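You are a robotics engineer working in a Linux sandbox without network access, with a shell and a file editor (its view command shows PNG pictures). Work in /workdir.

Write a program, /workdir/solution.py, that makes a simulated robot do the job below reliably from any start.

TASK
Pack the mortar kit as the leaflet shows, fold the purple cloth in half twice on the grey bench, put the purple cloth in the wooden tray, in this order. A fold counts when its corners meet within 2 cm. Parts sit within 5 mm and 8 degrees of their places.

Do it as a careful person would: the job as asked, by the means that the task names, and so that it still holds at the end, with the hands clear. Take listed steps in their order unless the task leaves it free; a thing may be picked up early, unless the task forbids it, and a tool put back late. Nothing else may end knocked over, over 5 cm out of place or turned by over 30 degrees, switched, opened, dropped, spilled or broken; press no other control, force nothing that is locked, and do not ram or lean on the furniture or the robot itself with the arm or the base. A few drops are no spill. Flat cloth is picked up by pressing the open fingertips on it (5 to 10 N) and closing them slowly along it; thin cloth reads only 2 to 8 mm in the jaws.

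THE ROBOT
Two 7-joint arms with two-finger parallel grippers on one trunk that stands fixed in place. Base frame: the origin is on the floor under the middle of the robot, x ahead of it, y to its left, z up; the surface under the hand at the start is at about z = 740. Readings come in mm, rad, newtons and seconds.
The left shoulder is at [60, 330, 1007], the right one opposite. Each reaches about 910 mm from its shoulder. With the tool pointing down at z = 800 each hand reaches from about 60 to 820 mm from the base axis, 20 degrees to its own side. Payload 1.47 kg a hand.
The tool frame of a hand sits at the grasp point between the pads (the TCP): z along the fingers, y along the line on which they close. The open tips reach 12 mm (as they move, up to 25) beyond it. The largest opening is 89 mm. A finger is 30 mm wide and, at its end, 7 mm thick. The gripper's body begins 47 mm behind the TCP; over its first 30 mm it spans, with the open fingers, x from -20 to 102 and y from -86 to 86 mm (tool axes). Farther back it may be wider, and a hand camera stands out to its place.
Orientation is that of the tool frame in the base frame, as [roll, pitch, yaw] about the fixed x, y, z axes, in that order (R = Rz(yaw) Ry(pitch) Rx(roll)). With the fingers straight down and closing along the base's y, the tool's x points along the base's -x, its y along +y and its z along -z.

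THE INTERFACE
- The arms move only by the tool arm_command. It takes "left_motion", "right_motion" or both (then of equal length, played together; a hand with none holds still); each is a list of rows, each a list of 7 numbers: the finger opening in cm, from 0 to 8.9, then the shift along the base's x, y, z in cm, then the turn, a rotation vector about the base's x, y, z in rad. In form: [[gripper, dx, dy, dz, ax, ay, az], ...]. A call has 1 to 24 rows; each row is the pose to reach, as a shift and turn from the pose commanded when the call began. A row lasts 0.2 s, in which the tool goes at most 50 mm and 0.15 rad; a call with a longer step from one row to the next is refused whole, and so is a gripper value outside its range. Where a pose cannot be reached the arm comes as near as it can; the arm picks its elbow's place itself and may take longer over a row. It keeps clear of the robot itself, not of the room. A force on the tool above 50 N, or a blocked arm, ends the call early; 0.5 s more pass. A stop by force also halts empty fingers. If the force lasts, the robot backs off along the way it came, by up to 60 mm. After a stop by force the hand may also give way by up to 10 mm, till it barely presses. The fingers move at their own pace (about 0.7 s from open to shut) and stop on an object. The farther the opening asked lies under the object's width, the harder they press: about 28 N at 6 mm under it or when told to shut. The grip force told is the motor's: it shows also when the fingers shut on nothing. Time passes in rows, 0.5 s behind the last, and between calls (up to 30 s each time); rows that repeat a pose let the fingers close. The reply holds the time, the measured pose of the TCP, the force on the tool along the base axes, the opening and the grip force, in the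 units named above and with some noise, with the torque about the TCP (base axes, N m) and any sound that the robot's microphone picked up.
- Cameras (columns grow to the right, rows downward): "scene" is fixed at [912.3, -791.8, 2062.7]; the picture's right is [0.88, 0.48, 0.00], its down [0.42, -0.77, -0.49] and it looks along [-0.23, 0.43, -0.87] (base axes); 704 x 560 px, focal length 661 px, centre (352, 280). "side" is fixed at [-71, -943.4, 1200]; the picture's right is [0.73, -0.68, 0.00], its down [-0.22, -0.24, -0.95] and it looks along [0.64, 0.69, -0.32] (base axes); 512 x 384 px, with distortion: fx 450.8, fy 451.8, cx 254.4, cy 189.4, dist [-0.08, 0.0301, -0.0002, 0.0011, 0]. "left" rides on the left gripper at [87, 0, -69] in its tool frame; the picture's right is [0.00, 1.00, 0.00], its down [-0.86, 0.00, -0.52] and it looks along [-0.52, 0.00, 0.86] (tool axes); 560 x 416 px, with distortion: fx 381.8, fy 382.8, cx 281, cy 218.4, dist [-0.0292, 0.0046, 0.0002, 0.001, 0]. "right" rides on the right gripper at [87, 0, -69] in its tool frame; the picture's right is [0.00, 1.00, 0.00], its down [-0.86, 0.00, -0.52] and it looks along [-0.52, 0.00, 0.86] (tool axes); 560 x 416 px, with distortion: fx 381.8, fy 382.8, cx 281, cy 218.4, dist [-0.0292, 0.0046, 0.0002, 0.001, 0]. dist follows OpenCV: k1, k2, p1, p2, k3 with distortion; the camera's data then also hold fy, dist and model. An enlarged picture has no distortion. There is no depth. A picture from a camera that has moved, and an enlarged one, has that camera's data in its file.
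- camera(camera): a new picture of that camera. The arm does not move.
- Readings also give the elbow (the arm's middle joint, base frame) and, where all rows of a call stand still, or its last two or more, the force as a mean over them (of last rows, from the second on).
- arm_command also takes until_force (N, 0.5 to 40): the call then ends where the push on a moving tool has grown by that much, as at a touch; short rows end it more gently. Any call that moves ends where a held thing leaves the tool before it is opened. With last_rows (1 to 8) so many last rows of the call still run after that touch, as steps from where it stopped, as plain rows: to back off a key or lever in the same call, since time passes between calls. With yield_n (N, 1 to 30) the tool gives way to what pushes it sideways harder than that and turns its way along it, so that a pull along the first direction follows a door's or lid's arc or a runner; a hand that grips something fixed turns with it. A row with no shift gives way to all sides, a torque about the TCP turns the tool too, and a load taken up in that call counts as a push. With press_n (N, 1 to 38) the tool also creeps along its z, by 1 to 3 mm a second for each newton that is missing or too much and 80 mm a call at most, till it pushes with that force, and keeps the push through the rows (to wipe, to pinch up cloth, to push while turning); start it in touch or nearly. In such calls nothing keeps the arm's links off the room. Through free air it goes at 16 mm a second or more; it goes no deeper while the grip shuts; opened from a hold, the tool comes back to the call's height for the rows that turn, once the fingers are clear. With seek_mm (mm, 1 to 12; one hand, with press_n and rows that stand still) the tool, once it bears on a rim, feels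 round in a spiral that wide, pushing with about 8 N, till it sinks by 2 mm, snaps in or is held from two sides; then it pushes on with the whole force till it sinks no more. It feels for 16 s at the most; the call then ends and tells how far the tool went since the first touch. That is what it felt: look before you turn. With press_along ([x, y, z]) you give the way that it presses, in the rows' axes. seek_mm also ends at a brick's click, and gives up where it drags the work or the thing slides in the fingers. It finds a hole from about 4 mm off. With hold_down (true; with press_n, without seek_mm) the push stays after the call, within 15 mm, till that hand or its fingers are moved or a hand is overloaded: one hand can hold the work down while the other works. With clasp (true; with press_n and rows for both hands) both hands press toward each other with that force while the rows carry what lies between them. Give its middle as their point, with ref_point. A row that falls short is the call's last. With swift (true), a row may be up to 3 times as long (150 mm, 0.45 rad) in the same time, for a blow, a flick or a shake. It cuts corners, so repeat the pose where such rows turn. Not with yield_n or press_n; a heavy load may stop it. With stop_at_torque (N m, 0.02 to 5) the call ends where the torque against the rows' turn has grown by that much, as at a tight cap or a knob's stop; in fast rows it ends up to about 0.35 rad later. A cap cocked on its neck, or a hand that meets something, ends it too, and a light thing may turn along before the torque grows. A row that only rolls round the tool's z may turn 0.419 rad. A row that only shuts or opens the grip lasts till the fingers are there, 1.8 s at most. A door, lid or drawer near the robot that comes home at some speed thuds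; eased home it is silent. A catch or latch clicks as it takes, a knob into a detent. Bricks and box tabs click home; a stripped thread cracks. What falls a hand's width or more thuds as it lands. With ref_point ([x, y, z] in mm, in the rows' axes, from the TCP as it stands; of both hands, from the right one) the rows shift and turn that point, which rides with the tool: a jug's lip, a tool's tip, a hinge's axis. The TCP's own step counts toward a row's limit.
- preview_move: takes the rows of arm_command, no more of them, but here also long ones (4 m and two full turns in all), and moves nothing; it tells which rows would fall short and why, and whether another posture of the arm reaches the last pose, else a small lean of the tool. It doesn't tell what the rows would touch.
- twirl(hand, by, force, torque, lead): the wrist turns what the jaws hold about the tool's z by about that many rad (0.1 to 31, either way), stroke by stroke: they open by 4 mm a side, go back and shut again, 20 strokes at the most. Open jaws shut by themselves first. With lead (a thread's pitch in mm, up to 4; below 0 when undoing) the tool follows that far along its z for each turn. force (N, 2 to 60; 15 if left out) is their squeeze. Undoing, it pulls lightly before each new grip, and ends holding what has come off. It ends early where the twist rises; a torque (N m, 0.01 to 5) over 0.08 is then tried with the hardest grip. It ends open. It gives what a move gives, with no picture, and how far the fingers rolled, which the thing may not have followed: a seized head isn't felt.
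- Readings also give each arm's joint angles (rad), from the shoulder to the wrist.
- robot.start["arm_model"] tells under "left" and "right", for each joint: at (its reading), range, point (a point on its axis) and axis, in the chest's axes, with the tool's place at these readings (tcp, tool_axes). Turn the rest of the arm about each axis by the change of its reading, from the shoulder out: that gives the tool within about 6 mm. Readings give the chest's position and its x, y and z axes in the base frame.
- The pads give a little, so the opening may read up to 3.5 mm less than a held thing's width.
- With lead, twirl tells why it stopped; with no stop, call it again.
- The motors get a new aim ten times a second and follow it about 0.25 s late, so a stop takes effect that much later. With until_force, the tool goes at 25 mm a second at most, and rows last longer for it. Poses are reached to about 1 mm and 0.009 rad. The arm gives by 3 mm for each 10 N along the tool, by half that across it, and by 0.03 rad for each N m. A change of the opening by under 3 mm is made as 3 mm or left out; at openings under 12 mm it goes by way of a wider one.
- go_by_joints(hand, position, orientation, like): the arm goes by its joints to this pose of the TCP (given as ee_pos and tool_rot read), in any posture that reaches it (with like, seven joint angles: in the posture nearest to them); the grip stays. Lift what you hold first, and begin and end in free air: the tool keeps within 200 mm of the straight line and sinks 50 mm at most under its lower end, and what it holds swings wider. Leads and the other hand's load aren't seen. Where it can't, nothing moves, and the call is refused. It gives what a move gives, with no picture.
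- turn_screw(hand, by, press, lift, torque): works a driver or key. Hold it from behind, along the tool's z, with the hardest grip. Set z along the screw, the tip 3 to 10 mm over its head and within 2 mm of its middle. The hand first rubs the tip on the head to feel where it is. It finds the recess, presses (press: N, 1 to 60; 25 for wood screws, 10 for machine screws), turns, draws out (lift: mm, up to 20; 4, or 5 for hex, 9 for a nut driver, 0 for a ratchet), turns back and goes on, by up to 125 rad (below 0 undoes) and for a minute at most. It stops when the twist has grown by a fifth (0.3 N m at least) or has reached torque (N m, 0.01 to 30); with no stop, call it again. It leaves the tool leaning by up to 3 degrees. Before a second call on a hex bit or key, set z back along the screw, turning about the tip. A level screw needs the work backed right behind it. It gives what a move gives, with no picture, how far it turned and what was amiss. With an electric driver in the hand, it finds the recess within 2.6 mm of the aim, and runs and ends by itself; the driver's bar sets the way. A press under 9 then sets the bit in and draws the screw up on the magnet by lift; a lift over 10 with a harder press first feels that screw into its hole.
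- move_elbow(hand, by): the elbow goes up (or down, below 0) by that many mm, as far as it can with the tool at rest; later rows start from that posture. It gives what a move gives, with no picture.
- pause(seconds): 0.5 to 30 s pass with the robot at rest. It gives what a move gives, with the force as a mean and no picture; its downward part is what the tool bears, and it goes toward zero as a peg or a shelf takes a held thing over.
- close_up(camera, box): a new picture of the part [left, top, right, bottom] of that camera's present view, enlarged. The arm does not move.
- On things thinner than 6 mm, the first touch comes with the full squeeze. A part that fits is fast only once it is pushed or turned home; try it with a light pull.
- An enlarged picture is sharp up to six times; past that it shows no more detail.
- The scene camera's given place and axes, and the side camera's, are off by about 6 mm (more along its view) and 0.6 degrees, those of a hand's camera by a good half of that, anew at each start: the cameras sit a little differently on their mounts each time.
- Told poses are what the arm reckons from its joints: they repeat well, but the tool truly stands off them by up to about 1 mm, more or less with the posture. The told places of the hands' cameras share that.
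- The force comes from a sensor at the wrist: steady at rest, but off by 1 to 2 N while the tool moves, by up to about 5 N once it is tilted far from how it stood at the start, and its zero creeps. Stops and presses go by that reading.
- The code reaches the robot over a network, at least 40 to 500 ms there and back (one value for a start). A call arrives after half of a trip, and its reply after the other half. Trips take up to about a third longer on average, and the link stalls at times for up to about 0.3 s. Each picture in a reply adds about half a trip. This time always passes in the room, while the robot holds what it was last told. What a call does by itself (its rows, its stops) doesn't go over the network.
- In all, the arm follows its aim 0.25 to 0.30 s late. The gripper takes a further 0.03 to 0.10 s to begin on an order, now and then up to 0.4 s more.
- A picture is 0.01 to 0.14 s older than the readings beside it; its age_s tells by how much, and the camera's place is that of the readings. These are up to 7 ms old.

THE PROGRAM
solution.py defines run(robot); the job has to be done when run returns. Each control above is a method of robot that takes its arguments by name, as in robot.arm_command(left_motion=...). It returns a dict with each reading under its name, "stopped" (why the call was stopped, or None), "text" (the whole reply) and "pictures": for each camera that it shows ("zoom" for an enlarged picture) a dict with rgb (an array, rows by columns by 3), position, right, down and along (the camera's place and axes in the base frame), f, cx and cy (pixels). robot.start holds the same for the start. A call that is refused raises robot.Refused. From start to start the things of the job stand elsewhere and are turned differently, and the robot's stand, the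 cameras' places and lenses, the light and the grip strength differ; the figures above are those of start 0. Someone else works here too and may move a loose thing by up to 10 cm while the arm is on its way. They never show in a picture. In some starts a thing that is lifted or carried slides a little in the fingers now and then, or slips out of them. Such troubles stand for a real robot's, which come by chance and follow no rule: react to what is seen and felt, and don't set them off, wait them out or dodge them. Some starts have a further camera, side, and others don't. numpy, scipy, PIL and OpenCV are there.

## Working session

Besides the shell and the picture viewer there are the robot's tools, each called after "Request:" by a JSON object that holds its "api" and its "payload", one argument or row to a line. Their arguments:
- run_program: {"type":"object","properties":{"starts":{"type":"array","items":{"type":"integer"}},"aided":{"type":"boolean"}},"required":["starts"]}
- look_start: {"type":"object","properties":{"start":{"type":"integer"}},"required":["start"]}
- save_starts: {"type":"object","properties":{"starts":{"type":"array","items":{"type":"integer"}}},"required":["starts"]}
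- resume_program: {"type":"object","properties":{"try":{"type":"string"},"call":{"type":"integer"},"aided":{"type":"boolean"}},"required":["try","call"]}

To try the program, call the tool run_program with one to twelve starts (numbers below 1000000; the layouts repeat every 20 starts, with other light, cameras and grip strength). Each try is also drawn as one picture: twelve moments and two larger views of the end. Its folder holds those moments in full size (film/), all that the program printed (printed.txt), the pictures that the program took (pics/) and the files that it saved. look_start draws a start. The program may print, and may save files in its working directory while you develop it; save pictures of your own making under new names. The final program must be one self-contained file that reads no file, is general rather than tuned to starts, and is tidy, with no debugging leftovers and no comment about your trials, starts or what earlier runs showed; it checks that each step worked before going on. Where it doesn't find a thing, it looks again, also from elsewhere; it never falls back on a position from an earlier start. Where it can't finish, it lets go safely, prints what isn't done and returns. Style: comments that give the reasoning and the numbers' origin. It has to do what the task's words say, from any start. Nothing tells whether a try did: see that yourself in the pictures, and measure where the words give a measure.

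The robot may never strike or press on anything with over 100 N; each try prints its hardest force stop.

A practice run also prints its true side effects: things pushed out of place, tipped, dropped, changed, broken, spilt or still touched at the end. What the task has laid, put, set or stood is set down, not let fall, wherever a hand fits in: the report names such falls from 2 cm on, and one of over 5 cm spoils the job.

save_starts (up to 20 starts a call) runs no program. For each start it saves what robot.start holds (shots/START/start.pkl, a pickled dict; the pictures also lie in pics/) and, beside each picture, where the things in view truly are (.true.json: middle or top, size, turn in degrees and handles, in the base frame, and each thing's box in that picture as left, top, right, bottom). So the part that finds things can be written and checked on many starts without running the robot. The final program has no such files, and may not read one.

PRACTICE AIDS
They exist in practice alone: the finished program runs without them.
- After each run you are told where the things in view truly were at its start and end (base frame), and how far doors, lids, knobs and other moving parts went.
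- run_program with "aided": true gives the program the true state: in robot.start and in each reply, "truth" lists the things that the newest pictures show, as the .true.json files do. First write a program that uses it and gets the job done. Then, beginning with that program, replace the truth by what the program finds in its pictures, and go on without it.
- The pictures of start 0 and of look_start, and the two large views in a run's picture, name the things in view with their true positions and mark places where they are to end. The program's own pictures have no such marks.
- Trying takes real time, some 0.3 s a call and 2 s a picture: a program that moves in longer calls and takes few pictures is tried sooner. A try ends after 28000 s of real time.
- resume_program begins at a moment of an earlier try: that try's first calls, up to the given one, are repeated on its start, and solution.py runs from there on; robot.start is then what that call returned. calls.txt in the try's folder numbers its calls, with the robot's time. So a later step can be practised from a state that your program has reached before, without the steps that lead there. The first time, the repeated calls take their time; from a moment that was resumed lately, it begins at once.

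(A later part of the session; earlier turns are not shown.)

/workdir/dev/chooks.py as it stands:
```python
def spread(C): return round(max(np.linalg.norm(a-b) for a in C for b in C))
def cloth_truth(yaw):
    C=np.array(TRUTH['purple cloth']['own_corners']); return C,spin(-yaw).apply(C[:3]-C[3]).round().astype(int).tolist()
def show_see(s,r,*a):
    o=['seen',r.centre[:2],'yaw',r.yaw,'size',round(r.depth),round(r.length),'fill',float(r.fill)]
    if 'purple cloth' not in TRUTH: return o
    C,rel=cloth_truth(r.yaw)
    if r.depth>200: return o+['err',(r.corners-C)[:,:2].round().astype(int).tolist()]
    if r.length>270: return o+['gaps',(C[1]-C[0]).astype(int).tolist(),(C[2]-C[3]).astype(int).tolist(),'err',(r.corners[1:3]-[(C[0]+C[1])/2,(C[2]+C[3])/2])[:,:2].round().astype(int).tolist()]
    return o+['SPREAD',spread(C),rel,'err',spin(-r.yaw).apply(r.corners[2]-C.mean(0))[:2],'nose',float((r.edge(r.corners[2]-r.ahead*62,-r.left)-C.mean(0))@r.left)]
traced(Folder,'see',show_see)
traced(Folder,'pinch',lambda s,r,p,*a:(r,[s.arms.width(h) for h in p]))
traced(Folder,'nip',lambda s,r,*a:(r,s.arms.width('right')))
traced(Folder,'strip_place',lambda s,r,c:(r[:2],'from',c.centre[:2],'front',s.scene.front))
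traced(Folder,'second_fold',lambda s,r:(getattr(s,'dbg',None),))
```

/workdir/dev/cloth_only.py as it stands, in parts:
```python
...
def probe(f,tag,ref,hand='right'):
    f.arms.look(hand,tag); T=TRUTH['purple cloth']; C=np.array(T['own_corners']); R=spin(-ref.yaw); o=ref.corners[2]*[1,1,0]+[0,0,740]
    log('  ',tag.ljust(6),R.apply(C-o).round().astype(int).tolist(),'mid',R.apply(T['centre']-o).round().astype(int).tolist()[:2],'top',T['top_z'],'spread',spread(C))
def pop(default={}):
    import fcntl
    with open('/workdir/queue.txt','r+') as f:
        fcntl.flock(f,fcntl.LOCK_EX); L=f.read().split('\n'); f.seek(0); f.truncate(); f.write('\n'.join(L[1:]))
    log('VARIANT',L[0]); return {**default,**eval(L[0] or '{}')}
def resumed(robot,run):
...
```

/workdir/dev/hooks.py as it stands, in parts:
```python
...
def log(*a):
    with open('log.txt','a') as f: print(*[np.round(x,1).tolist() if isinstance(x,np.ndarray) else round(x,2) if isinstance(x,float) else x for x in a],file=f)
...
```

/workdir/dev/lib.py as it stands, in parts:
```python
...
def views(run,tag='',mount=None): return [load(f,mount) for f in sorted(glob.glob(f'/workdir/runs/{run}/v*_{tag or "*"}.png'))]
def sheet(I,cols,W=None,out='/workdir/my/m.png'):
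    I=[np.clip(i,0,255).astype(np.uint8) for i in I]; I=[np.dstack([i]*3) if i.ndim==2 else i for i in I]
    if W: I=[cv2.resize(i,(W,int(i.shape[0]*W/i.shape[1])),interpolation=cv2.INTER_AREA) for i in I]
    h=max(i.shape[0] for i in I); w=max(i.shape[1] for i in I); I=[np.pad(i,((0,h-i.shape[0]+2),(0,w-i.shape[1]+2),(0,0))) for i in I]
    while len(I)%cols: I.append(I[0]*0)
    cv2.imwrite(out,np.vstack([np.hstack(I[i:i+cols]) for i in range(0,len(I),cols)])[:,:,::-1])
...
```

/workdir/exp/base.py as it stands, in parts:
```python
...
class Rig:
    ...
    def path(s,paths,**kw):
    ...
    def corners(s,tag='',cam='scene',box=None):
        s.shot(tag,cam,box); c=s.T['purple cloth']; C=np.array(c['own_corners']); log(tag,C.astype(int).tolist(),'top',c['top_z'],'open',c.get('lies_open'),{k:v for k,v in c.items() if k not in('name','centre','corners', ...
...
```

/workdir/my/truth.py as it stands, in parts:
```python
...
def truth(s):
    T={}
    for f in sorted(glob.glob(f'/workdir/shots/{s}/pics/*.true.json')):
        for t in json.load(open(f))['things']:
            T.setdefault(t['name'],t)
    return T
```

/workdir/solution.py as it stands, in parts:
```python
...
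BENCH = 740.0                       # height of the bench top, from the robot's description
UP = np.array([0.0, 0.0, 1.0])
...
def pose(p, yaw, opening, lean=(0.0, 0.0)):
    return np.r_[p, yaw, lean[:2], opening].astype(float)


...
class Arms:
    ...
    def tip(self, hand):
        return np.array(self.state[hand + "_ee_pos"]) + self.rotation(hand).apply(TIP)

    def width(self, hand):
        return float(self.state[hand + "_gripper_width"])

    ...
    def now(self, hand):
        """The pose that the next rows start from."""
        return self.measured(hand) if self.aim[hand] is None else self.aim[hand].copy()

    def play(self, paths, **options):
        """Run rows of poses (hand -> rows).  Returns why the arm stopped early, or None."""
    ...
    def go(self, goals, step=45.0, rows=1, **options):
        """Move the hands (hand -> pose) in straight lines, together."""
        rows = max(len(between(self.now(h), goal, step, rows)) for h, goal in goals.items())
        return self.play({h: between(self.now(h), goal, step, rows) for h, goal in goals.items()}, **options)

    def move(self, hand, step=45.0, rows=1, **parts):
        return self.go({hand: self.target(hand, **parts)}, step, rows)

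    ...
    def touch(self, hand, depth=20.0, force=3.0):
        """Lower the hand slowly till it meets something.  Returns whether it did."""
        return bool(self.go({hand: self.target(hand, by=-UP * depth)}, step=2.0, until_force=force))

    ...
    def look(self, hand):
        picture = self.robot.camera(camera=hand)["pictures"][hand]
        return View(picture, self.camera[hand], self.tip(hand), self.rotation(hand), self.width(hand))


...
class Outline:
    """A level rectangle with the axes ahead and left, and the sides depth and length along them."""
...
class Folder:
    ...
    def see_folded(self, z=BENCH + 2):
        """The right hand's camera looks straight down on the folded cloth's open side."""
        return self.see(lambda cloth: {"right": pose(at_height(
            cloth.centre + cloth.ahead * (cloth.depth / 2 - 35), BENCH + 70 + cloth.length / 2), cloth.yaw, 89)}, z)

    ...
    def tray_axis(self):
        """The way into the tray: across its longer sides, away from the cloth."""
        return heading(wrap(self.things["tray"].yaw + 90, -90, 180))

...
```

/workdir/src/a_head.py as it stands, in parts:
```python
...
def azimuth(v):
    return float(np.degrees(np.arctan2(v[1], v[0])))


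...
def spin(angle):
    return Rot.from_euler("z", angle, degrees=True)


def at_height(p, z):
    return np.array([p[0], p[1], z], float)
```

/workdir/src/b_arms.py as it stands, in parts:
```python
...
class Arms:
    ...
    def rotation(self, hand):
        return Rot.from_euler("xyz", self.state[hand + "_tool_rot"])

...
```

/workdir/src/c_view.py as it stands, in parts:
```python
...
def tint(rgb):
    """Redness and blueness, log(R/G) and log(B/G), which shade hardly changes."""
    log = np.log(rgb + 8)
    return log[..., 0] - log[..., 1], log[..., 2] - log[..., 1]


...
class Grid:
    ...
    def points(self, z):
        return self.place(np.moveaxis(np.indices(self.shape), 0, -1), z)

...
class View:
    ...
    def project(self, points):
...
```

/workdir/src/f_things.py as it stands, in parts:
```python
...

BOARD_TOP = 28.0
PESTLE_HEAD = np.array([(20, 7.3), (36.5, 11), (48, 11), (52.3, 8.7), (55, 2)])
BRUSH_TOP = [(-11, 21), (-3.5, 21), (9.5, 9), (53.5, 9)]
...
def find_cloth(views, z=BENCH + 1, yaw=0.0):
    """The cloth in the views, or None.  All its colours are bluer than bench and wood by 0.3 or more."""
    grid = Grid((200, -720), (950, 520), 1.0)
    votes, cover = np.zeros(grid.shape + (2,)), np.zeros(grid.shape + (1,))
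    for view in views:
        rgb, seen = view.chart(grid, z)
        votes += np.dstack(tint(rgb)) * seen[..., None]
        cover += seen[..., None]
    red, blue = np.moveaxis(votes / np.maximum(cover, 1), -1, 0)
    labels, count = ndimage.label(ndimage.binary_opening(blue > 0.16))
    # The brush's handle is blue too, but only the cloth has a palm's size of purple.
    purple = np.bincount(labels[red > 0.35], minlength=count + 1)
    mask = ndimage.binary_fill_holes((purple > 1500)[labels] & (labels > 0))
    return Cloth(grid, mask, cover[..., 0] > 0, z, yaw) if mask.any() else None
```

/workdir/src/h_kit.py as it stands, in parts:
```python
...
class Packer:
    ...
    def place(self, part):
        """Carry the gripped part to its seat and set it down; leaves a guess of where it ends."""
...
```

View /workdir/my/m.png

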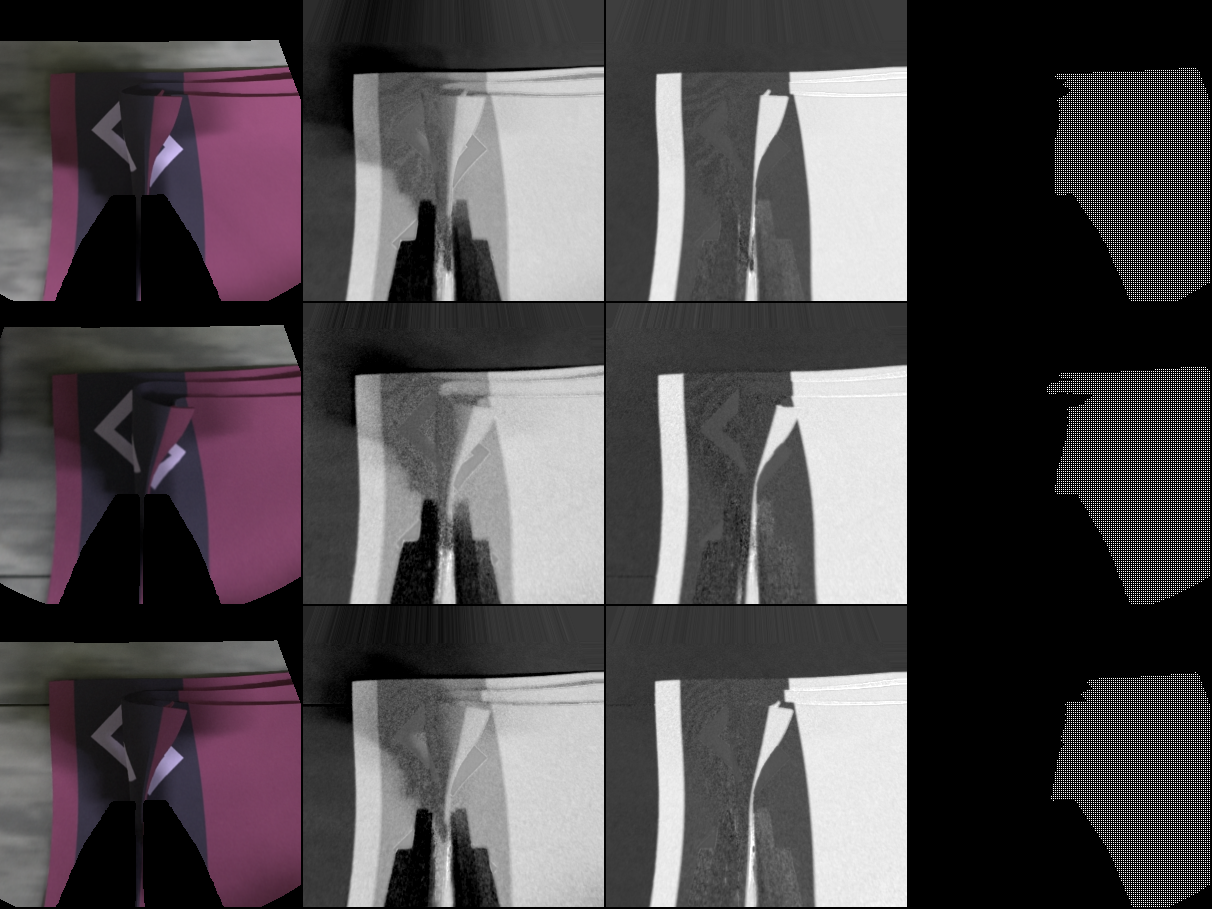

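```bash
cd /workdir && cat > /tmp/t2.py <<'E'
exec(open('/workdir/dev/lib.py').read())
def purple(red,blue): return (red>0.35)&(blue>0)
def prof(v,corner,ahead,left,z,back):
    s=np.arange(-110,15,0.5)
    P=at_height(corner,z)+s[:,None,None]*left-(back+np.arange(-3,4))[None,:,None]*ahead
    px=v.project(P).astype(np.float32)
    rgb=cv2.remap(v.rgb,px,None,cv2.INTER_LINEAR).mean(1)
    m=purple(*tint(rgb)); e=np.flatnonzero(np.diff(m.astype(int)))
    return s[e]+.25
for run in sorted(glob.glob('/workdir/runs/037_start*'))+sorted(glob.glob('/workdir/runs/034_start*')):
    run=os.path.basename(run)
    V=views(run,'see')
    for v,z in zip(V[-2:],(742,748)):
        C=np.array(v.truth['purple cloth']['own_corners']); yaw=azimuth(v.rotation.apply([1,0,0]))
        c=find_cloth([v],z,yaw)
        rel=spin(-c.yaw).apply(C[:3]-C[3]).round().astype(int)
        o=[]
        for back in (14,24):
            e=prof(v,c.corners[2],c.ahead,c.left,z,back); o.append((round(e[-1]-e[0],1),round(e[-1]-e[1],1),len(e)))
        print(run,z,'true exposure',max(rel[2,1],0)-rel[0,1],o,'cam',round((v.place-c.corners[2])@c.left),round(v.place[2]-z), 'z',C[:,2].round().tolist())
E
python /tmp/t2.py
```

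```text
037_start40 742 true exposure -2 [(np.float64(66.0), np.float64(13.0), 3), (np.float64(67.5), np.float64(13.0), 3)] cam -92 254 z [753.0, 744.0, 743.0, 741.0]
037_start40 748 true exposure 6 [(np.float64(70.0), np.float64(16.0), 3), (np.float64(71.0), np.float64(16.5), 3)] cam -93 247 z [758.0, 751.0, 748.0, 746.0]
037_start41 742 true exposure -5 [(np.float64(68.0), np.float64(14.0), 3), (np.float64(69.0), np.float64(14.5), 3)] cam -94 255 z [751.0, 747.0, 743.0, 741.0]
037_start41 748 true exposure 2 [(np.float64(69.5), np.float64(15.0), 3), (np.float64(70.0), np.float64(15.0), 3)] cam -89 248 z [757.0, 752.0, 748.0, 746.0]
037_start42 742 true exposure -6 [(np.float64(67.5), np.float64(13.0), 3), (np.float64(68.5), np.float64(13.5), 3)] cam -98 258 z [749.0, 746.0, 743.0, 741.0]
037_start42 748 true exposure 5 [(np.float64(73.5), np.float64(19.5), 3), (np.float64(74.0), np.float64(19.5), 3)] cam -86 252 z [754.0, 751.0, 748.0, 746.0]
037_start43 742 true exposure -10 [(np.float64(69.0), np.float64(13.5), 3), (np.float64(69.5), np.float64(14.0), 3)] cam -99 259 z [749.0, 744.0, 743.0, 741.0]
037_start43 748 true exposure -4 [(np.float64(68.5), np.float64(13.5), 3), (np.float64(69.0), np.float64(14.0), 3)] cam -96 253 z [754.0, 751.0, 748.0, 746.0]
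037_start44 742 true exposure 3 [(np.float64(68.0), np.float64(14.0), 3), (np.float64(69.0), np.float64(14.5), 3)] cam -88 255 z [753.0, 747.0, 743.0, 741.0]
037_start44 748 true exposure 19 [(np.float64(85.5), np.float64(31.0), 5), (np.float64(87.0), np.float64(32.0), 5)] cam -110 249 z [758.0, 752.0, 747.0, 746.0]
037_start45 742 true exposure -1 [(np.float64(66.5), np.float64(13.0), 3), (np.float64(67.0), np.float64(13.0), 3)] cam -87 254 z [752.0, 746.0, 743.0, 741.0]
037_start45 748 true exposure 5 [(np.float64(69.0), np.float64(15.0), 3), (np.float64(70.5), np.float64(16.0), 3)] cam -82 248 z [757.0, 752.0, 748.0, 746.0]
037_start46 742 true exposure -7 [(np.float64(69.0), np.float64(14.0), 3), (np.float64(69.5), np.float64(14.0), 3)] cam -99 254 z [751.0, 744.0, 743.0, 741.0]
037_start46 748 true exposure 2 [(np.float64(68.5), np.float64(14.0), 3), (np.float64(69.0), np.float64(14.5), 3)] cam -82 250 z [756.0, 752.0, 748.0, 746.0]
037_start47 742 true exposure -6 [(np.float64(68.0), np.float64(13.5), 3), (np.float64(68.5), np.float64(13.5), 3)] cam -93 255 z [751.0, 745.0, 743.0, 741.0]
037_start47 748 true exposure 2 [(np.float64(68.5), np.float64(14.5), 3), (np.float64(69.5), np.float64(15.0), 3)] cam -86 250 z [755.0, 752.0, 748.0, 746.0]
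037_start48 742 true exposure 0 [(np.float64(66.0), np.float64(12.0), 3), (np.float64(68.0), np.float64(13.5), 3)] cam -90 249 z [752.0, 745.0, 743.0, 741.0]
037_start48 748 true exposure 14 [(np.float64(75.5), np.float64(22.5), 3), (np.float64(77.5), np.float64(23.5), 3)] cam -78 244 z [757.0, 753.0, 748.0, 746.0]
037_start49 742 true exposure -3 [(np.float64(68.0), np.float64(13.5), 3), (np.float64(68.5), np.float64(13.5), 3)] cam -91 257 z [750.0, 747.0, 743.0, 741.0]
037_start49 748 true exposure 0 [(np.float64(69.0), np.float64(14.5), 3), (np.float64(69.5), np.float64(14.5), 3)] cam -90 250 z [756.0, 751.0, 748.0, 746.0]
037_start50 742 true exposure -7 [(np.float64(67.5), np.float64(13.5), 3), (np.float64(68.0), np.float64(13.5), 3)] cam -97 250 z [750.0, 747.0, 743.0, 741.0]
037_start50 748 true exposure 1 [(np.float64(69.5), np.float64(15.0), 3), (np.float64(70.0), np.float64(15.5), 3)] cam -83 244 z [756.0, 752.0, 748.0, 746.0]
037_start51 742 true exposure -8 [(np.float64(69.5), np.float64(14.0), 3), (np.float64(70.0), np.float64(14.0), 3)] cam -99 260 z [751.0, 744.0, 743.0, 741.0]
037_start51 748 true exposure -5 [(np.float64(69.0), np.float64(14.0), 3), (np.float64(69.5), np.float64(14.0), 3)] cam -98 256 z [756.0, 750.0, 748.0, 746.0]
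034_start33 742 true exposure -2 [(np.float64(66.0), np.float64(12.5), 3), (np.float64(67.5), np.float64(13.5), 3)] cam -90 253 z [753.0, 746.0, 743.0, 741.0]
034_start33 748 true exposure 6 [(np.float64(71.0), np.float64(17.0), 3), (np.float64(71.5), np.float64(17.0), 3)] cam -93 244 z [758.0, 752.0, 748.0, 746.0]
034_start34 742 true exposure -16 [(np.float64(67.0), np.float64(13.5), 3), (np.float64(67.0), np.float64(13.0), 3)] cam -113 249 z [750.0, 746.0, 742.0, 741.0]
034_start34 748 true exposure -8 [(np.float64(72.0), np.float64(18.5), 3), (np.float64(72.5), np.float64(19.0), 3)] cam -109 240 z [756.0, 752.0, 748.0, 746.0]
034_start37 742 true exposure -2 [(np.float64(65.5), np.float64(12.5), 3), (np.float64(66.5), np.float64(13.0), 3)] cam -86 250 z [753.0, 745.0, 743.0, 741.0]
034_start37 748 true exposure 4 [(np.float64(67.5), np.float64(14.5), 3), (np.float64(68.5), np.float64(15.0), 3)] cam -86 242 z [756.0, 752.0, 748.0, 746.0]
034_start38 742 true exposure 5 [(np.float64(70.0), np.float64(17.5), 3), (np.float64(71.0), np.float64(17.5), 3)] cam -97 256 z [754.0, 748.0, 743.0, 741.0]
034_start38 748 true exposure 13 [(np.float64(74.5), np.float64(22.5), 3), (np.float64(76.0), np.float64(23.5), 3)] cam -85 248 z [758.0, 753.0, 748.0, 746.0]
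```

```bash
cd /workdir && python -c "
exec(open('dev/lib.py').read())
I=[]
for r in ('034_start34','037_start48','034_start38'):
    V=views(r,'see')[-2:]
    I+=[v.rgb for v in V]
    for v in V: C=np.array(v.truth['purple cloth']['own_corners']); print(r,(C-C[3]).round().tolist())
sheet(I[0::2]+I[1::2],3)
"; grep -E " nip " runs/034_*/log.txt
```

```text
034_start34 [[-8.0, 20.0, 9.0], [-7.0, 20.0, 5.0], [3.0, 5.0, 1.0], [0.0, 0.0, 0.0]]
034_start34 [[6.0, 12.0, 10.0], [0.0, 18.0, 6.0], [3.0, 5.0, 2.0], [0.0, 0.0, 0.0]]
037_start48 [[-6.0, 5.0, 11.0], [-2.0, 2.0, 4.0], [4.0, 5.0, 2.0], [0.0, 0.0, 0.0]]
037_start48 [[0.0, -9.0, 11.0], [-4.0, -1.0, 7.0], [4.0, 4.0, 2.0], [0.0, 0.0, 0.0]]
034_start38 [[-1.0, 0.0, 13.0], [2.0, 8.0, 7.0], [8.0, 5.0, 2.0], [0.0, 0.0, 0.0]]
034_start38 [[0.0, -4.0, 12.0], [-3.0, 5.0, 7.0], [3.0, 10.0, 2.0], [0.0, 0.0, 0.0]]
runs/034_start33/log.txt:426 nip True 10.8
runs/034_start34/log.txt:465 nip True 2.7
runs/034_start37/log.txt:421 nip True 11.6
runs/034_start38/log.txt:395 nip True 3.6
```

View /workdir/my/m.png

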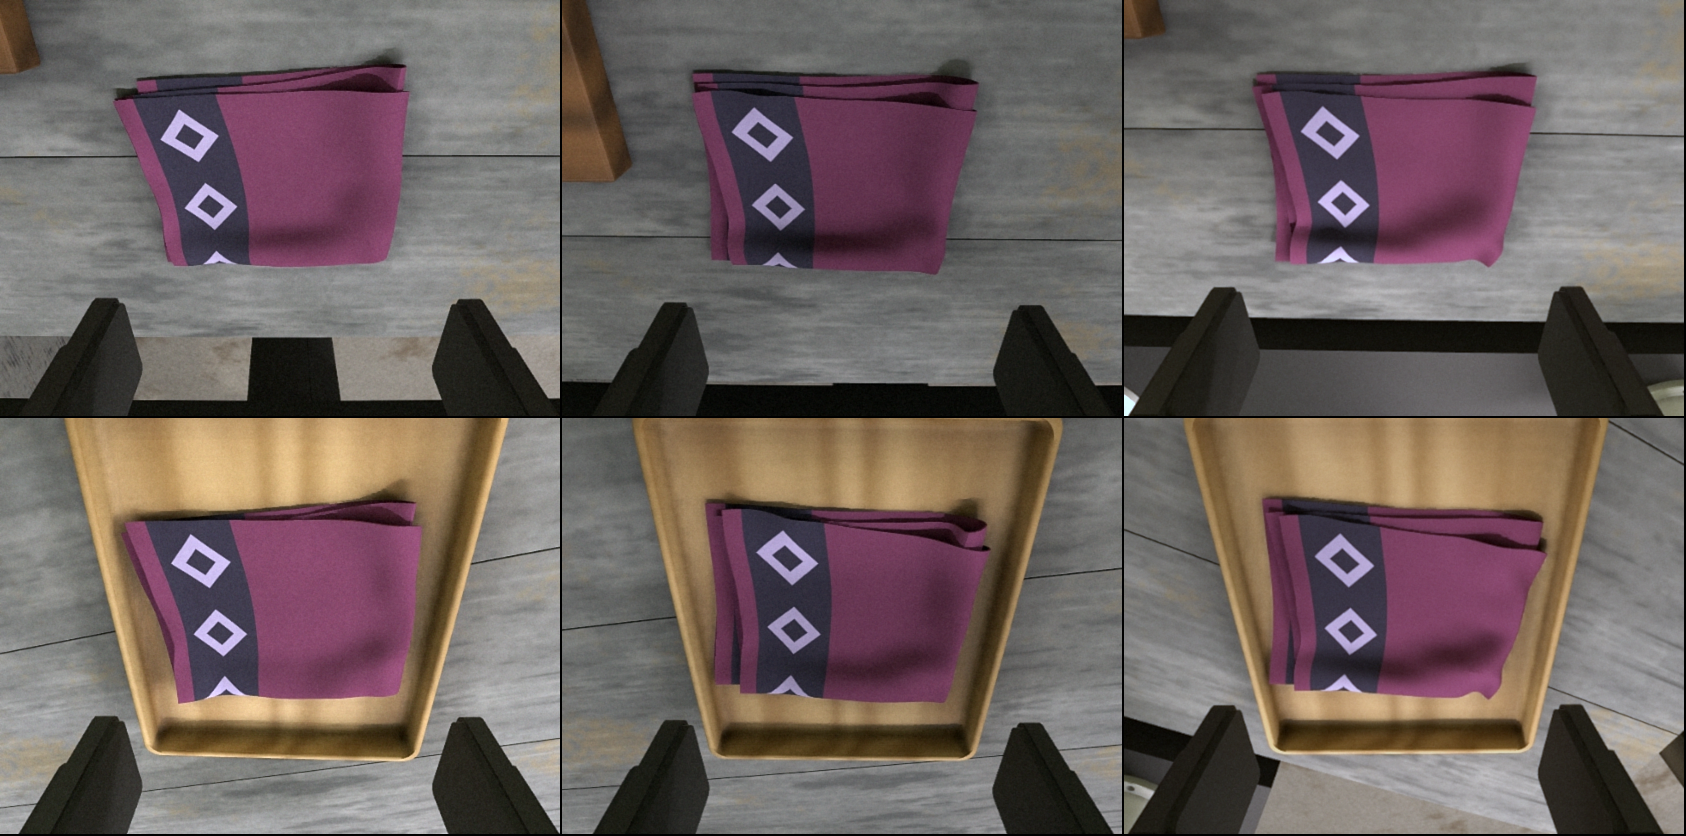

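```bash
cd /workdir && python - <<'E'
import re
p='src/f_things.py'; s=open(p).read()
s=s.replace('''    # The brush's handle is blue too, but only the cloth has a palm's size of purple.
    purple = np.bincount(labels[red > 0.35], minlength=count + 1)
    mask = ndimage.binary_fill_holes((purple > 1500)[labels] & (labels > 0))''','''    # The brush's handle is blue too, but only the cloth has purple.  Deep shade can hide the dark
    # band, so a piece as small as a stretch of the hem counts.
    sizes = np.bincount(labels[purple(red, blue)], minlength=count + 1)
    mask = ndimage.binary_fill_holes((sizes > 400)[labels] & (labels > 0))''')
s=s.replace("ndimage.binary_opening(blue > 0.16))","ndimage.binary_opening((blue > 0.16) | purple(red, blue)))")
s=s.replace('''BOARD_TOP = 28.0
''','''def purple(red, blue):      # the cloth's ground (0.58, 0.37)
    return (red > 0.35) & (blue > 0.05)


BOARD_TOP = 28.0
''',1)
open(p,'w').write(s)
E
cat > /tmp/t3.py <<'E'
exec(open('/workdir/dev/lib.py').read())
for run in sorted(glob.glob('/workdir/runs/037_start*')):
    run=os.path.basename(run)
    V=views(run,'see'); F=views(run,'second_fold')[0]
    strip=find_cloth([V[-3]],742,0); R=spin(-strip.yaw); o=strip.corners[2]
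    T=lambda v:R.apply(np.array(v.truth['purple cloth']['own_corners'])-o)
    lower=find_cloth([F],743,strip.yaw); found=lower.points[(lower.points@(strip.ahead+strip.left)).argmax()]
    r=lambda a:np.round(a).astype(int).tolist()
    print(run[-2:],'L4 strip',r(T(V[-3])[3,:2]),'flip',r(T(F)[3,:2]),'seen',r(R.apply(found-o)[:2]),'end',r(T(V[-2])[3,:2]),'| L1 held',r(T(F)[0]+[0,0,2]),'L1',r(T(V[-2])[0]),'L2 held',r(T(F)[1]),'L2',r(T(V[-2])[1]),'w',F.width)
E
python /tmp/t3.py
```

```text
40 L4 strip [-3, -4] flip [-3, -3] seen [0, 1] end [-2, -2] | L1 held [-8, -58, 20] L1 [-4, 5, 11] L2 held [-7, -64, 22] L2 [1, 3, 2] w 6.0
41 L4 strip [0, -5] flip [0, -9] seen [0, -4] end [1, -8] | L1 held [-2, -60, 12] L1 [7, 2, 9] L2 held [-4, -65, 16] L2 [5, 3, 5] w 6.4
42 L4 strip [0, -5] flip [0, -8] seen [2, -5] end [0, -8] | L1 held [-5, -64, 12] L1 [6, 3, 7] L2 held [-6, -68, 20] L2 [4, 3, 4] w 6.1
43 L4 strip [-1, -6] flip [0, -8] seen [3, -4] end [2, -7] | L1 held [-6, -65, 11] L1 [0, 8, 7] L2 held [-6, -66, 17] L2 [3, 3, 2] w 7.5
44 L4 strip [-2, -5] flip [-1, -5] seen [1, -1] end [3, -3] | L1 held [-3, -55, 13] L1 [6, -1, 11] L2 held [-3, -61, 21] L2 [3, 2, 5] w 6.4
45 L4 strip [-1, -2] flip [0, -5] seen [2, -1] end [2, -4] | L1 held [-6, -60, 17] L1 [3, 2, 10] L2 held [-4, -64, 21] L2 [4, 3, 4] w 5.9
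46 L4 strip [-1, -6] flip [-1, -5] seen [0, 0] end [4, -4] | L1 held [-5, -60, 11] L1 [1, 8, 9] L2 held [-6, -64, 18] L2 [3, 4, 2] w 7.5
47 L4 strip [-1, -4] flip [0, -6] seen [1, -2] end [3, -5] | L1 held [-3, -63, 11] L1 [4, 6, 9] L2 held [-4, -65, 18] L2 [4, 3, 3] w 7.6
48 L4 strip [-2, -4] flip [-1, -1] seen [2, 3] end [3, 1] | L1 held [-9, -58, 16] L1 [-3, 6, 10] L2 held [-6, -63, 19] L2 [1, 3, 3] w 6.4
49 L4 strip [0, -5] flip [1, -6] seen [1, -1] end [2, -5] | L1 held [-4, -63, 10] L1 [5, 3, 8] L2 held [-5, -66, 17] L2 [4, 3, 5] w 7.3
50 L4 strip [0, -5] flip [-1, -7] seen [1, -5] end [-1, -7] | L1 held [-1, -62, 15] L1 [6, 4, 8] L2 held [-4, -66, 18] L2 [4, 4, 5] w 6.9
51 L4 strip [-1, -7] flip [-1, -8] seen [0, -2] end [2, -7] | L1 held [-5, -61, 10] L1 [0, 6, 9] L2 held [-6, -66, 17] L2 [1, 2, 2] w 7.7
```

```bash
cd /workdir && cat > dev/h1.py <<'E'
def runs_of(v,packet,z,back):
    s=np.arange(-110,15,0.5)
    P=at_height(packet.corners[2],z)+s[:,None,None]*packet.left-(back+np.arange(-3,4))[None,:,None]*packet.ahead
    rgb=cv2.remap(v.rgb,v.project(P).astype(np.float32),None,cv2.INTER_LINEAR).mean(1)
    return s[np.flatnonzero(np.diff(purple(*tint(rgb)).astype(int)))]+.25
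def run(robot):
    V=pop(dict(run='037_start44',W=28,d=12,F=5,back=30,lean=0,n=1))
    f=resumed(robot,V['run']); arms=f.arms; hand='right'; tray=f.things['tray']
    f.scene.cloth=Outline(tray.place,azimuth(f.tray_axis())+90,141,182)
    packet=f.see_folded(BENCH+8)
    for k in range(V['n']):
        c=packet.corners[2]
        arms.go({hand:pose(at_height(c-packet.ahead*60-packet.left*15,BENCH+110),packet.yaw,89)})
        v=arms.look(hand,'hem'); e=runs_of(v,packet,BENCH+10,V['back']); log('edges',e)
        probe(f,'before',packet)
        edge=c-packet.ahead*V['back']+packet.left*(e[1]+13)
        W,d=V['W'],V['d']; p=edge+packet.left*(2.5-W/2); lean=packet.left*V['lean']
        for h in (70,22): arms.go({hand:pose(at_height(p,BENCH+h),packet.yaw,W,lean)},rows=3)
        arms.touch(hand,24); start=arms.now(hand)
        end=start.copy(); end[:3]+=packet.left*d/2; end[6]=W-d
        arms.play({hand:np.r_[[start]*3,np.linspace(start,end,5),[end]*2]},press_n=V['F'])
        log('w',arms.width(hand),arms.tip(hand),arms.state['right_force']); probe(f,'shut',packet)
        arms.move(hand,by=UP*40,step=10)
        probe(f,'up',packet)
    f.see_folded(BENCH+8)
E
cat src/*.py dev/hooks.py dev/chooks.py dev/cloth_only.py dev/h1.py > solution.py; echo "{}" > queue.txt
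```

```text
(no output)
```

Request:
{"api": "resume_program", "payload": {
  "try": "037_start44",
  "call": 192,
  "aided": true
}}

```text
start 44: the program ran to its end; ended at 463 s after 15 calls; force stops 0; side effects: none; picture: runs/038_start44/film.png
truly, at the start (base frame, mm): brass mortar middle [533.0, 458.0, 762.0], turned 109.0 degrees; cup sieve middle [337.0, 235.0, 754.0], turned -91.0 degrees; knobbed cover middle [378.0, 127.0, 754.0], turned -105.0 degrees; brass pestle middle [368.0, 399.0, 751.0], turned 16.0 degrees; small brush middle [279.0, 122.0, 747.0], turned 77.0 degrees; powder scoop middle [337.0, -7.0, 748.0], turned 92.0 degrees; purple cloth middle [531.0, -132.0, 741.0], its own corners [[360.0, -297.0, 741.0], [640.0, -333.0, 741.0], [694.0, 25.0, 741.0], [413.0, 63.0, 741.0]], 100% lying open; grey bench top [570.0, -100.0, 740.0], turned -90.0 degrees; wipe tray top [475.0, -450.0, 745.0], turned -80.0 degrees; kit board middle [537.0, 228.0, 754.0], turned -90.0 degrees; kit leaflet middle [798.0, 249.0, 873.0], turned -86.0 degrees; wooden tray middle [475.0, -450.0, 755.0], turned -80.0 degrees
truly, at the end (base frame, mm): brass mortar middle [586.0, 295.0, 774.0], turned 105.0 degrees; cup sieve middle [587.0, 294.0, 797.0], turned -91.0 degrees; knobbed cover middle [587.0, 295.0, 818.0], turned -102.0 degrees; brass pestle middle [589.0, 188.0, 770.0], turned -90.0 degrees; small brush middle [528.0, 219.0, 770.0], turned -90.0 degrees; powder scoop middle [475.0, 209.0, 771.0], turned -90.0 degrees; purple cloth middle [468.0, -439.0, 750.0], its own corners [[516.0, -345.0, 760.0], [512.0, -346.0, 750.0], [509.0, -336.0, 748.0], [507.0, -338.0, 746.0]], 28% lying open; grey bench top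 [570.0, -100.0, 740.0], turned -90.0 degrees; wipe tray top [475.0, -450.0, 745.0], turned -80.0 degrees; wooden tray middle [475.0, -450.0, 755.0], turned -80.0 degrees; kit board middle [537.0, 228.0, 754.0], turned -90.0 degrees
```

```bash
cd /workdir; cat runs/038_start44/log.txt; python -c "
exec(open('dev/lib.py').read())
sheet([v.rgb for v in views('038_start44')],3)
"
```

```text
VARIANT {}
446 see seen [459.8, -443.2] yaw 12.65 size 144 185 fill 0.95 SPREAD 23 [[7, -14, 12], [3, -11, 6], [1, 5, 1]] err [-3.0, 8.1] nose -180.08
edges [-87.2, -33.8, -18.2, -12.8, 0.2]
   before [[7, -17, 18], [3, -14, 12], [1, 2, 7], [0, -3, 6]] mid [-63, -94] top 765.0 spread 23
   touch [486.6, -376.8, 750.1] True
w 16.8 [485.8, -371.4, 749.1] [-0.3, -1.7, 6.4]
   shut   [[8, -14, 23], [1, -9, 10], [2, 2, 8], [0, -3, 6]] mid [-61, -89] top 765.0 spread 22
   up     [[6, -8, 20], [2, -8, 10], [2, 3, 8], [-1, 1, 6]] mid [-61, -89] top 765.0 spread 18
463 see seen [462.0, -438.8] yaw 14.07 size 143 181 fill 0.96 SPREAD 18 [[7, -9, 14], [3, -9, 4], [2, 1, 2]] err [-2.1, 3.9] nose -176.29
```

View /workdir/my/m.png

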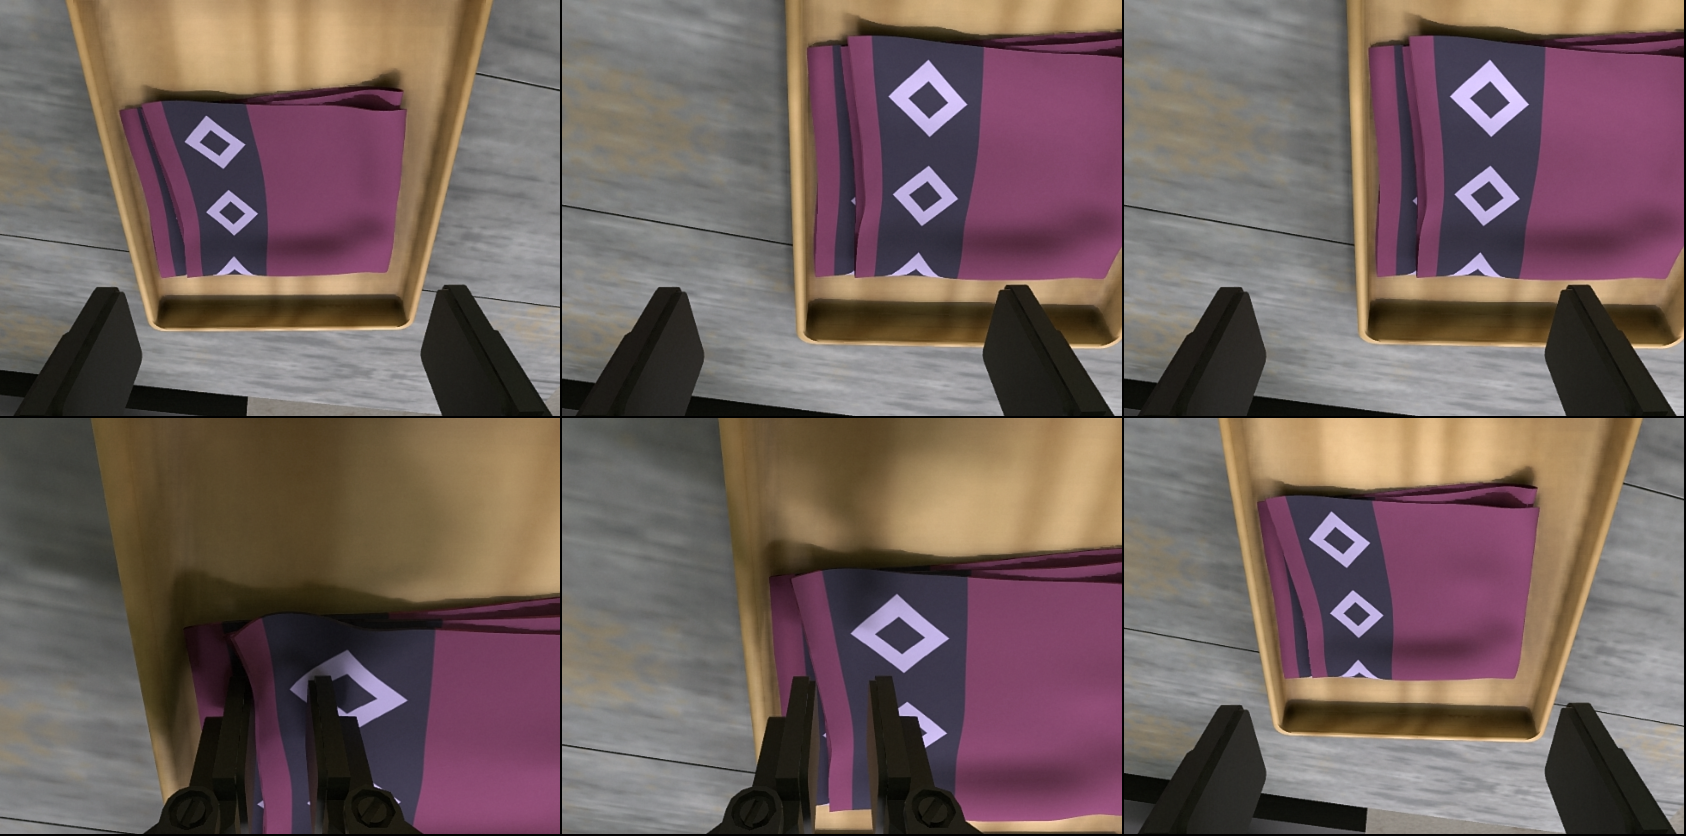

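```bash
cd /workdir && python - <<'E'
p='dev/h1.py'; s=open(p).read()
s=s.replace("edge=c-packet.ahead*V['back']+packet.left*(e[1]+13)","edge=c-packet.ahead*V['back']+packet.left*e[-1]")
s=s.replace("packet.left*(2.5-W/2)","packet.left*(-V['out']-W/2)").replace("n=1))","n=1,out=6))").replace("        probe(f,'before',packet)\n","")
open(p,'w').write(s)
E
cat src/*.py dev/hooks.py dev/chooks.py dev/cloth_only.py dev/h1.py > solution.py; cat > queue.txt <<'E'
dict(W=25,d=12,F=5)
dict(W=25,d=12,F=2.5)
dict(W=25,d=12,F=5,lean=-4)
dict(W=25,d=12,F=5,back=18)
E
```

```text
(no output)
```

Request:
{"api": "resume_program", "payload": {
  "try": "037_start44",
  "call": 192,
  "aided": true
}}

```text
start 44: the program ran to its end; ended at 462 s after 14 calls; force stops 0; side effects: none; picture: runs/039_start44/film.png
truly, at the start (base frame, mm): brass mortar middle [533.0, 458.0, 762.0], turned 109.0 degrees; cup sieve middle [337.0, 235.0, 754.0], turned -91.0 degrees; knobbed cover middle [378.0, 127.0, 754.0], turned -105.0 degrees; brass pestle middle [368.0, 399.0, 751.0], turned 16.0 degrees; small brush middle [279.0, 122.0, 747.0], turned 77.0 degrees; powder scoop middle [337.0, -7.0, 748.0], turned 92.0 degrees; purple cloth middle [531.0, -132.0, 741.0], its own corners [[360.0, -297.0, 741.0], [640.0, -333.0, 741.0], [694.0, 25.0, 741.0], [413.0, 63.0, 741.0]], 100% lying open; grey bench top [570.0, -100.0, 740.0], turned -90.0 degrees; wipe tray top [475.0, -450.0, 745.0], turned -80.0 degrees; kit board middle [537.0, 228.0, 754.0], turned -90.0 degrees; kit leaflet middle [798.0, 249.0, 873.0], turned -86.0 degrees; wooden tray middle [475.0, -450.0, 755.0], turned -80.0 degrees
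truly, at the end (base frame, mm): brass mortar middle [586.0, 295.0, 774.0], turned 105.0 degrees; cup sieve middle [587.0, 294.0, 797.0], turned -91.0 degrees; knobbed cover middle [587.0, 295.0, 818.0], turned -102.0 degrees; brass pestle middle [589.0, 188.0, 770.0], turned -90.0 degrees; small brush middle [528.0, 219.0, 770.0], turned -90.0 degrees; powder scoop middle [475.0, 209.0, 771.0], turned -90.0 degrees; purple cloth middle [468.0, -445.0, 750.0], its own corners [[520.0, -354.0, 758.0], [514.0, -352.0, 752.0], [510.0, -337.0, 747.0], [509.0, -342.0, 746.0]], 28% lying open; grey bench top [570.0, -100.0, 740.0], turned -90.0 degrees; wipe tray top [475.0, -450.0, 745.0], turned -80.0 degrees; wooden tray middle [475.0, -450.0, 755.0], turned -80.0 degrees; kit board middle [537.0, 228.0, 754.0], turned -90.0 degrees
```

Request:
{"api": "resume_program", "payload": {
  "try": "037_start44",
  "call": 192,
  "aided": true
}}

```text
start 44: the program ran to its end; ended at 461 s after 14 calls; force stops 0; side effects: none; picture: runs/040_start44/film.png
truly, at the start (base frame, mm): brass mortar middle [533.0, 458.0, 762.0], turned 109.0 degrees; cup sieve middle [337.0, 235.0, 754.0], turned -91.0 degrees; knobbed cover middle [378.0, 127.0, 754.0], turned -105.0 degrees; brass pestle middle [368.0, 399.0, 751.0], turned 16.0 degrees; small brush middle [279.0, 122.0, 747.0], turned 77.0 degrees; powder scoop middle [337.0, -7.0, 748.0], turned 92.0 degrees; purple cloth middle [531.0, -132.0, 741.0], its own corners [[360.0, -297.0, 741.0], [640.0, -333.0, 741.0], [694.0, 25.0, 741.0], [413.0, 63.0, 741.0]], 100% lying open; grey bench top [570.0, -100.0, 740.0], turned -90.0 degrees; wipe tray top [475.0, -450.0, 745.0], turned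 -80.0 degrees; kit board middle [537.0, 228.0, 754.0], turned -90.0 degrees; kit leaflet middle [798.0, 249.0, 873.0], turned -86.0 degrees; wooden tray middle [475.0, -450.0, 755.0], turned -80.0 degrees
truly, at the end (base frame, mm): brass mortar middle [586.0, 295.0, 774.0], turned 105.0 degrees; cup sieve middle [587.0, 294.0, 797.0], turned -91.0 degrees; knobbed cover middle [587.0, 295.0, 818.0], turned -102.0 degrees; brass pestle middle [589.0, 188.0, 770.0], turned -90.0 degrees; small brush middle [528.0, 219.0, 770.0], turned -90.0 degrees; powder scoop middle [475.0, 209.0, 771.0], turned -90.0 degrees; purple cloth middle [467.0, -445.0, 750.0], its own corners [[519.0, -354.0, 758.0], [514.0, -352.0, 752.0], [509.0, -337.0, 747.0], [509.0, -342.0, 746.0]], 29% lying open; grey bench top [570.0, -100.0, 740.0], turned -90.0 degrees; wipe tray top [475.0, -450.0, 745.0], turned -80.0 degrees; wooden tray middle [475.0, -450.0, 755.0], turned -80.0 degrees; kit board middle [537.0, 228.0, 754.0], turned -90.0 degrees
```

Request:
{"api": "resume_program", "payload": {
  "try": "037_start44",
  "call": 192,
  "aided": true
}}

```text
start 44: the program ran to its end; ended at 461 s after 14 calls; force stops 0; side effects: none; picture: runs/041_start44/film.png
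truly, at the start (base frame, mm): brass mortar middle [533.0, 458.0, 762.0], turned 109.0 degrees; cup sieve middle [337.0, 235.0, 754.0], turned -91.0 degrees; knobbed cover middle [378.0, 127.0, 754.0], turned -105.0 degrees; brass pestle middle [368.0, 399.0, 751.0], turned 16.0 degrees; small brush middle [279.0, 122.0, 747.0], turned 77.0 degrees; powder scoop middle [337.0, -7.0, 748.0], turned 92.0 degrees; purple cloth middle [531.0, -132.0, 741.0], its own corners [[360.0, -297.0, 741.0], [640.0, -333.0, 741.0], [694.0, 25.0, 741.0], [413.0, 63.0, 741.0]], 100% lying open; grey bench top [570.0, -100.0, 740.0], turned -90.0 degrees; wipe tray top [475.0, -450.0, 745.0], turned -80.0 degrees; kit board middle [537.0, 228.0, 754.0], turned -90.0 degrees; kit leaflet middle [798.0, 249.0, 873.0], turned -86.0 degrees; wooden tray middle [475.0, -450.0, 755.0], turned -80.0 degrees
truly, at the end (base frame, mm): brass mortar middle [586.0, 295.0, 774.0], turned 105.0 degrees; cup sieve middle [587.0, 294.0, 797.0], turned -91.0 degrees; knobbed cover middle [587.0, 295.0, 818.0], turned -102.0 degrees; brass pestle middle [589.0, 188.0, 770.0], turned -90.0 degrees; small brush middle [528.0, 219.0, 770.0], turned -90.0 degrees; powder scoop middle [475.0, 209.0, 771.0], turned -90.0 degrees; purple cloth middle [468.0, -445.0, 750.0], its own corners [[520.0, -355.0, 758.0], [514.0, -353.0, 752.0], [510.0, -337.0, 747.0], [509.0, -342.0, 746.0]], 28% lying open; grey bench top [570.0, -100.0, 740.0], turned -90.0 degrees; wipe tray top [475.0, -450.0, 745.0], turned -80.0 degrees; wooden tray middle [475.0, -450.0, 755.0], turned -80.0 degrees; kit board middle [537.0, 228.0, 754.0], turned -90.0 degrees
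```

Request:
{"api": "resume_program", "payload": {
  "try": "037_start44",
  "call": 192,
  "aided": true
}}

```text
start 44: the program ran to its end; ended at 461 s after 14 calls; force stops 0; side effects: none; picture: runs/042_start44/film.png
truly, at the start (base frame, mm): brass mortar middle [533.0, 458.0, 762.0], turned 109.0 degrees; cup sieve middle [337.0, 235.0, 754.0], turned -91.0 degrees; knobbed cover middle [378.0, 127.0, 754.0], turned -105.0 degrees; brass pestle middle [368.0, 399.0, 751.0], turned 16.0 degrees; small brush middle [279.0, 122.0, 747.0], turned 77.0 degrees; powder scoop middle [337.0, -7.0, 748.0], turned 92.0 degrees; purple cloth middle [531.0, -132.0, 741.0], its own corners [[360.0, -297.0, 741.0], [640.0, -333.0, 741.0], [694.0, 25.0, 741.0], [413.0, 63.0, 741.0]], 100% lying open; grey bench top [570.0, -100.0, 740.0], turned -90.0 degrees; wipe tray top [475.0, -450.0, 745.0], turned -80.0 degrees; kit board middle [537.0, 228.0, 754.0], turned -90.0 degrees; kit leaflet middle [798.0, 249.0, 873.0], turned -86.0 degrees; wooden tray middle [475.0, -450.0, 755.0], turned -80.0 degrees
truly, at the end (base frame, mm): brass mortar middle [586.0, 295.0, 774.0], turned 105.0 degrees; cup sieve middle [587.0, 294.0, 797.0], turned -91.0 degrees; knobbed cover middle [587.0, 295.0, 818.0], turned -102.0 degrees; brass pestle middle [589.0, 188.0, 770.0], turned -90.0 degrees; small brush middle [528.0, 219.0, 770.0], turned -90.0 degrees; powder scoop middle [475.0, 209.0, 771.0], turned -90.0 degrees; purple cloth middle [467.0, -445.0, 750.0], its own corners [[520.0, -354.0, 758.0], [514.0, -352.0, 752.0], [510.0, -337.0, 747.0], [509.0, -342.0, 746.0]], 29% lying open; grey bench top [570.0, -100.0, 740.0], turned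 -90.0 degrees; wipe tray top [475.0, -450.0, 745.0], turned -80.0 degrees; wooden tray middle [475.0, -450.0, 755.0], turned -80.0 degrees; kit board middle [537.0, 228.0, 754.0], turned -90.0 degrees
```

```bash
cd /workdir; for r in 039 040 041 042; do sed -n '1p;3,$p' runs/${r}_start44/log.txt | cut -c1-150; done
```

```text
VARIANT dict(W=25,d=12,F=5)
edges [-88.2, -34.8, -19.2, -13.8, -0.8]
   touch [483.0, -363.2, 762.6] True
w 12.8 [483.0, -357.9, 762.5] [-1.6, -2.4, 6.2]
   shut   [[8, -18, 18], [3, -15, 12], [2, 1, 7], [0, -4, 6]] mid [-62, -96] top 765.0 spread 23
   up     [[8, -18, 18], [3, -15, 12], [2, 1, 7], [0, -4, 6]] mid [-62, -96] top 765.0 spread 23
461 see seen [460.5, -443.8] yaw 12.73 size 144 186 fill 0.95 SPREAD 23 [[8, -14, 12], [3, -11, 6], [2, 5, 1]] err [-2.5, 8.0] nose -180.57
VARIANT dict(W=25,d=12,F=2.5)
edges [-88.2, -34.8, -19.2, -13.8, -0.8]
   touch [483.5, -362.6, 762.6] True
w 12.8 [482.2, -357.1, 762.4] [0.5, -1.7, 2.3]
   shut   [[7, -18, 18], [3, -15, 12], [1, 1, 7], [0, -4, 6]] mid [-63, -95] top 765.0 spread 23
   up     [[7, -18, 18], [3, -15, 12], [1, 1, 7], [0, -4, 6]] mid [-63, -95] top 765.0 spread 23
461 see seen [460.5, -443.8] yaw 12.73 size 144 186 fill 0.95 SPREAD 23 [[7, -14, 12], [3, -11, 6], [1, 5, 1]] err [-2.1, 7.9] nose -180.85
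VARIANT dict(W=25,d=12,F=5,lean=-4)
edges [-88.2, -34.8, -19.2, -13.8, -1.2]
   touch [483.9, -363.4, 764.3] True
w 12.4 [482.7, -358.3, 764.0] [-1.3, -2.3, 6.1]
   shut   [[8, -19, 18], [3, -16, 12], [2, 1, 7], [0, -4, 6]] mid [-62, -96] top 765.0 spread 23
   up     [[8, -19, 18], [3, -16, 12], [2, 1, 7], [0, -4, 6]] mid [-62, -96] top 765.0 spread 23
461 see seen [460.5, -444.2] yaw 12.73 size 144 186 fill 0.95 SPREAD 23 [[8, -15, 12], [2, -12, 6], [2, 5, 1]] err [-2.4, 8.5] nose -180.54
VARIANT dict(W=25,d=12,F=5,back=18)
edges [-87.2, -33.2, -17.8, -13.2, -0.2]
   touch [494.8, -359.4, 762.7] True
w 12.4 [494.5, -354.7, 762.5] [-0.7, -1.9, 3.9]
   shut   [[8, -18, 18], [3, -15, 12], [2, 1, 7], [0, -4, 6]] mid [-63, -95] top 765.0 spread 23
   up     [[8, -18, 18], [3, -15, 12], [2, 1, 7], [0, -4, 6]] mid [-63, -95] top 765.0 spread 23
461 see seen [460.2, -443.8] yaw 12.88 size 143 186 fill 0.95 SPREAD 23 [[8, -14, 12], [3, -11, 6], [2, 5, 1]] err [-3.5, 8.2] nose -180.56
```

```bash
cd /workdir && python - <<'E'
p='dev/h1.py'; s=open(p).read()
s=s.replace("packet.left*e[-1]","packet.left*(e[1]+13)").replace("(-V['out']-W/2)","(V['out']-W/2)")
open(p,'w').write(s)
E
cat src/*.py dev/hooks.py dev/chooks.py dev/cloth_only.py dev/h1.py > solution.py; cat > queue.txt <<'E'
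dict(W=30,d=16,F=5,out=5)
dict(W=28,d=14,F=3,out=4,back=50)
dict(W=28,d=14,F=8,out=4,back=22)
E
```

```text
(no output)
```

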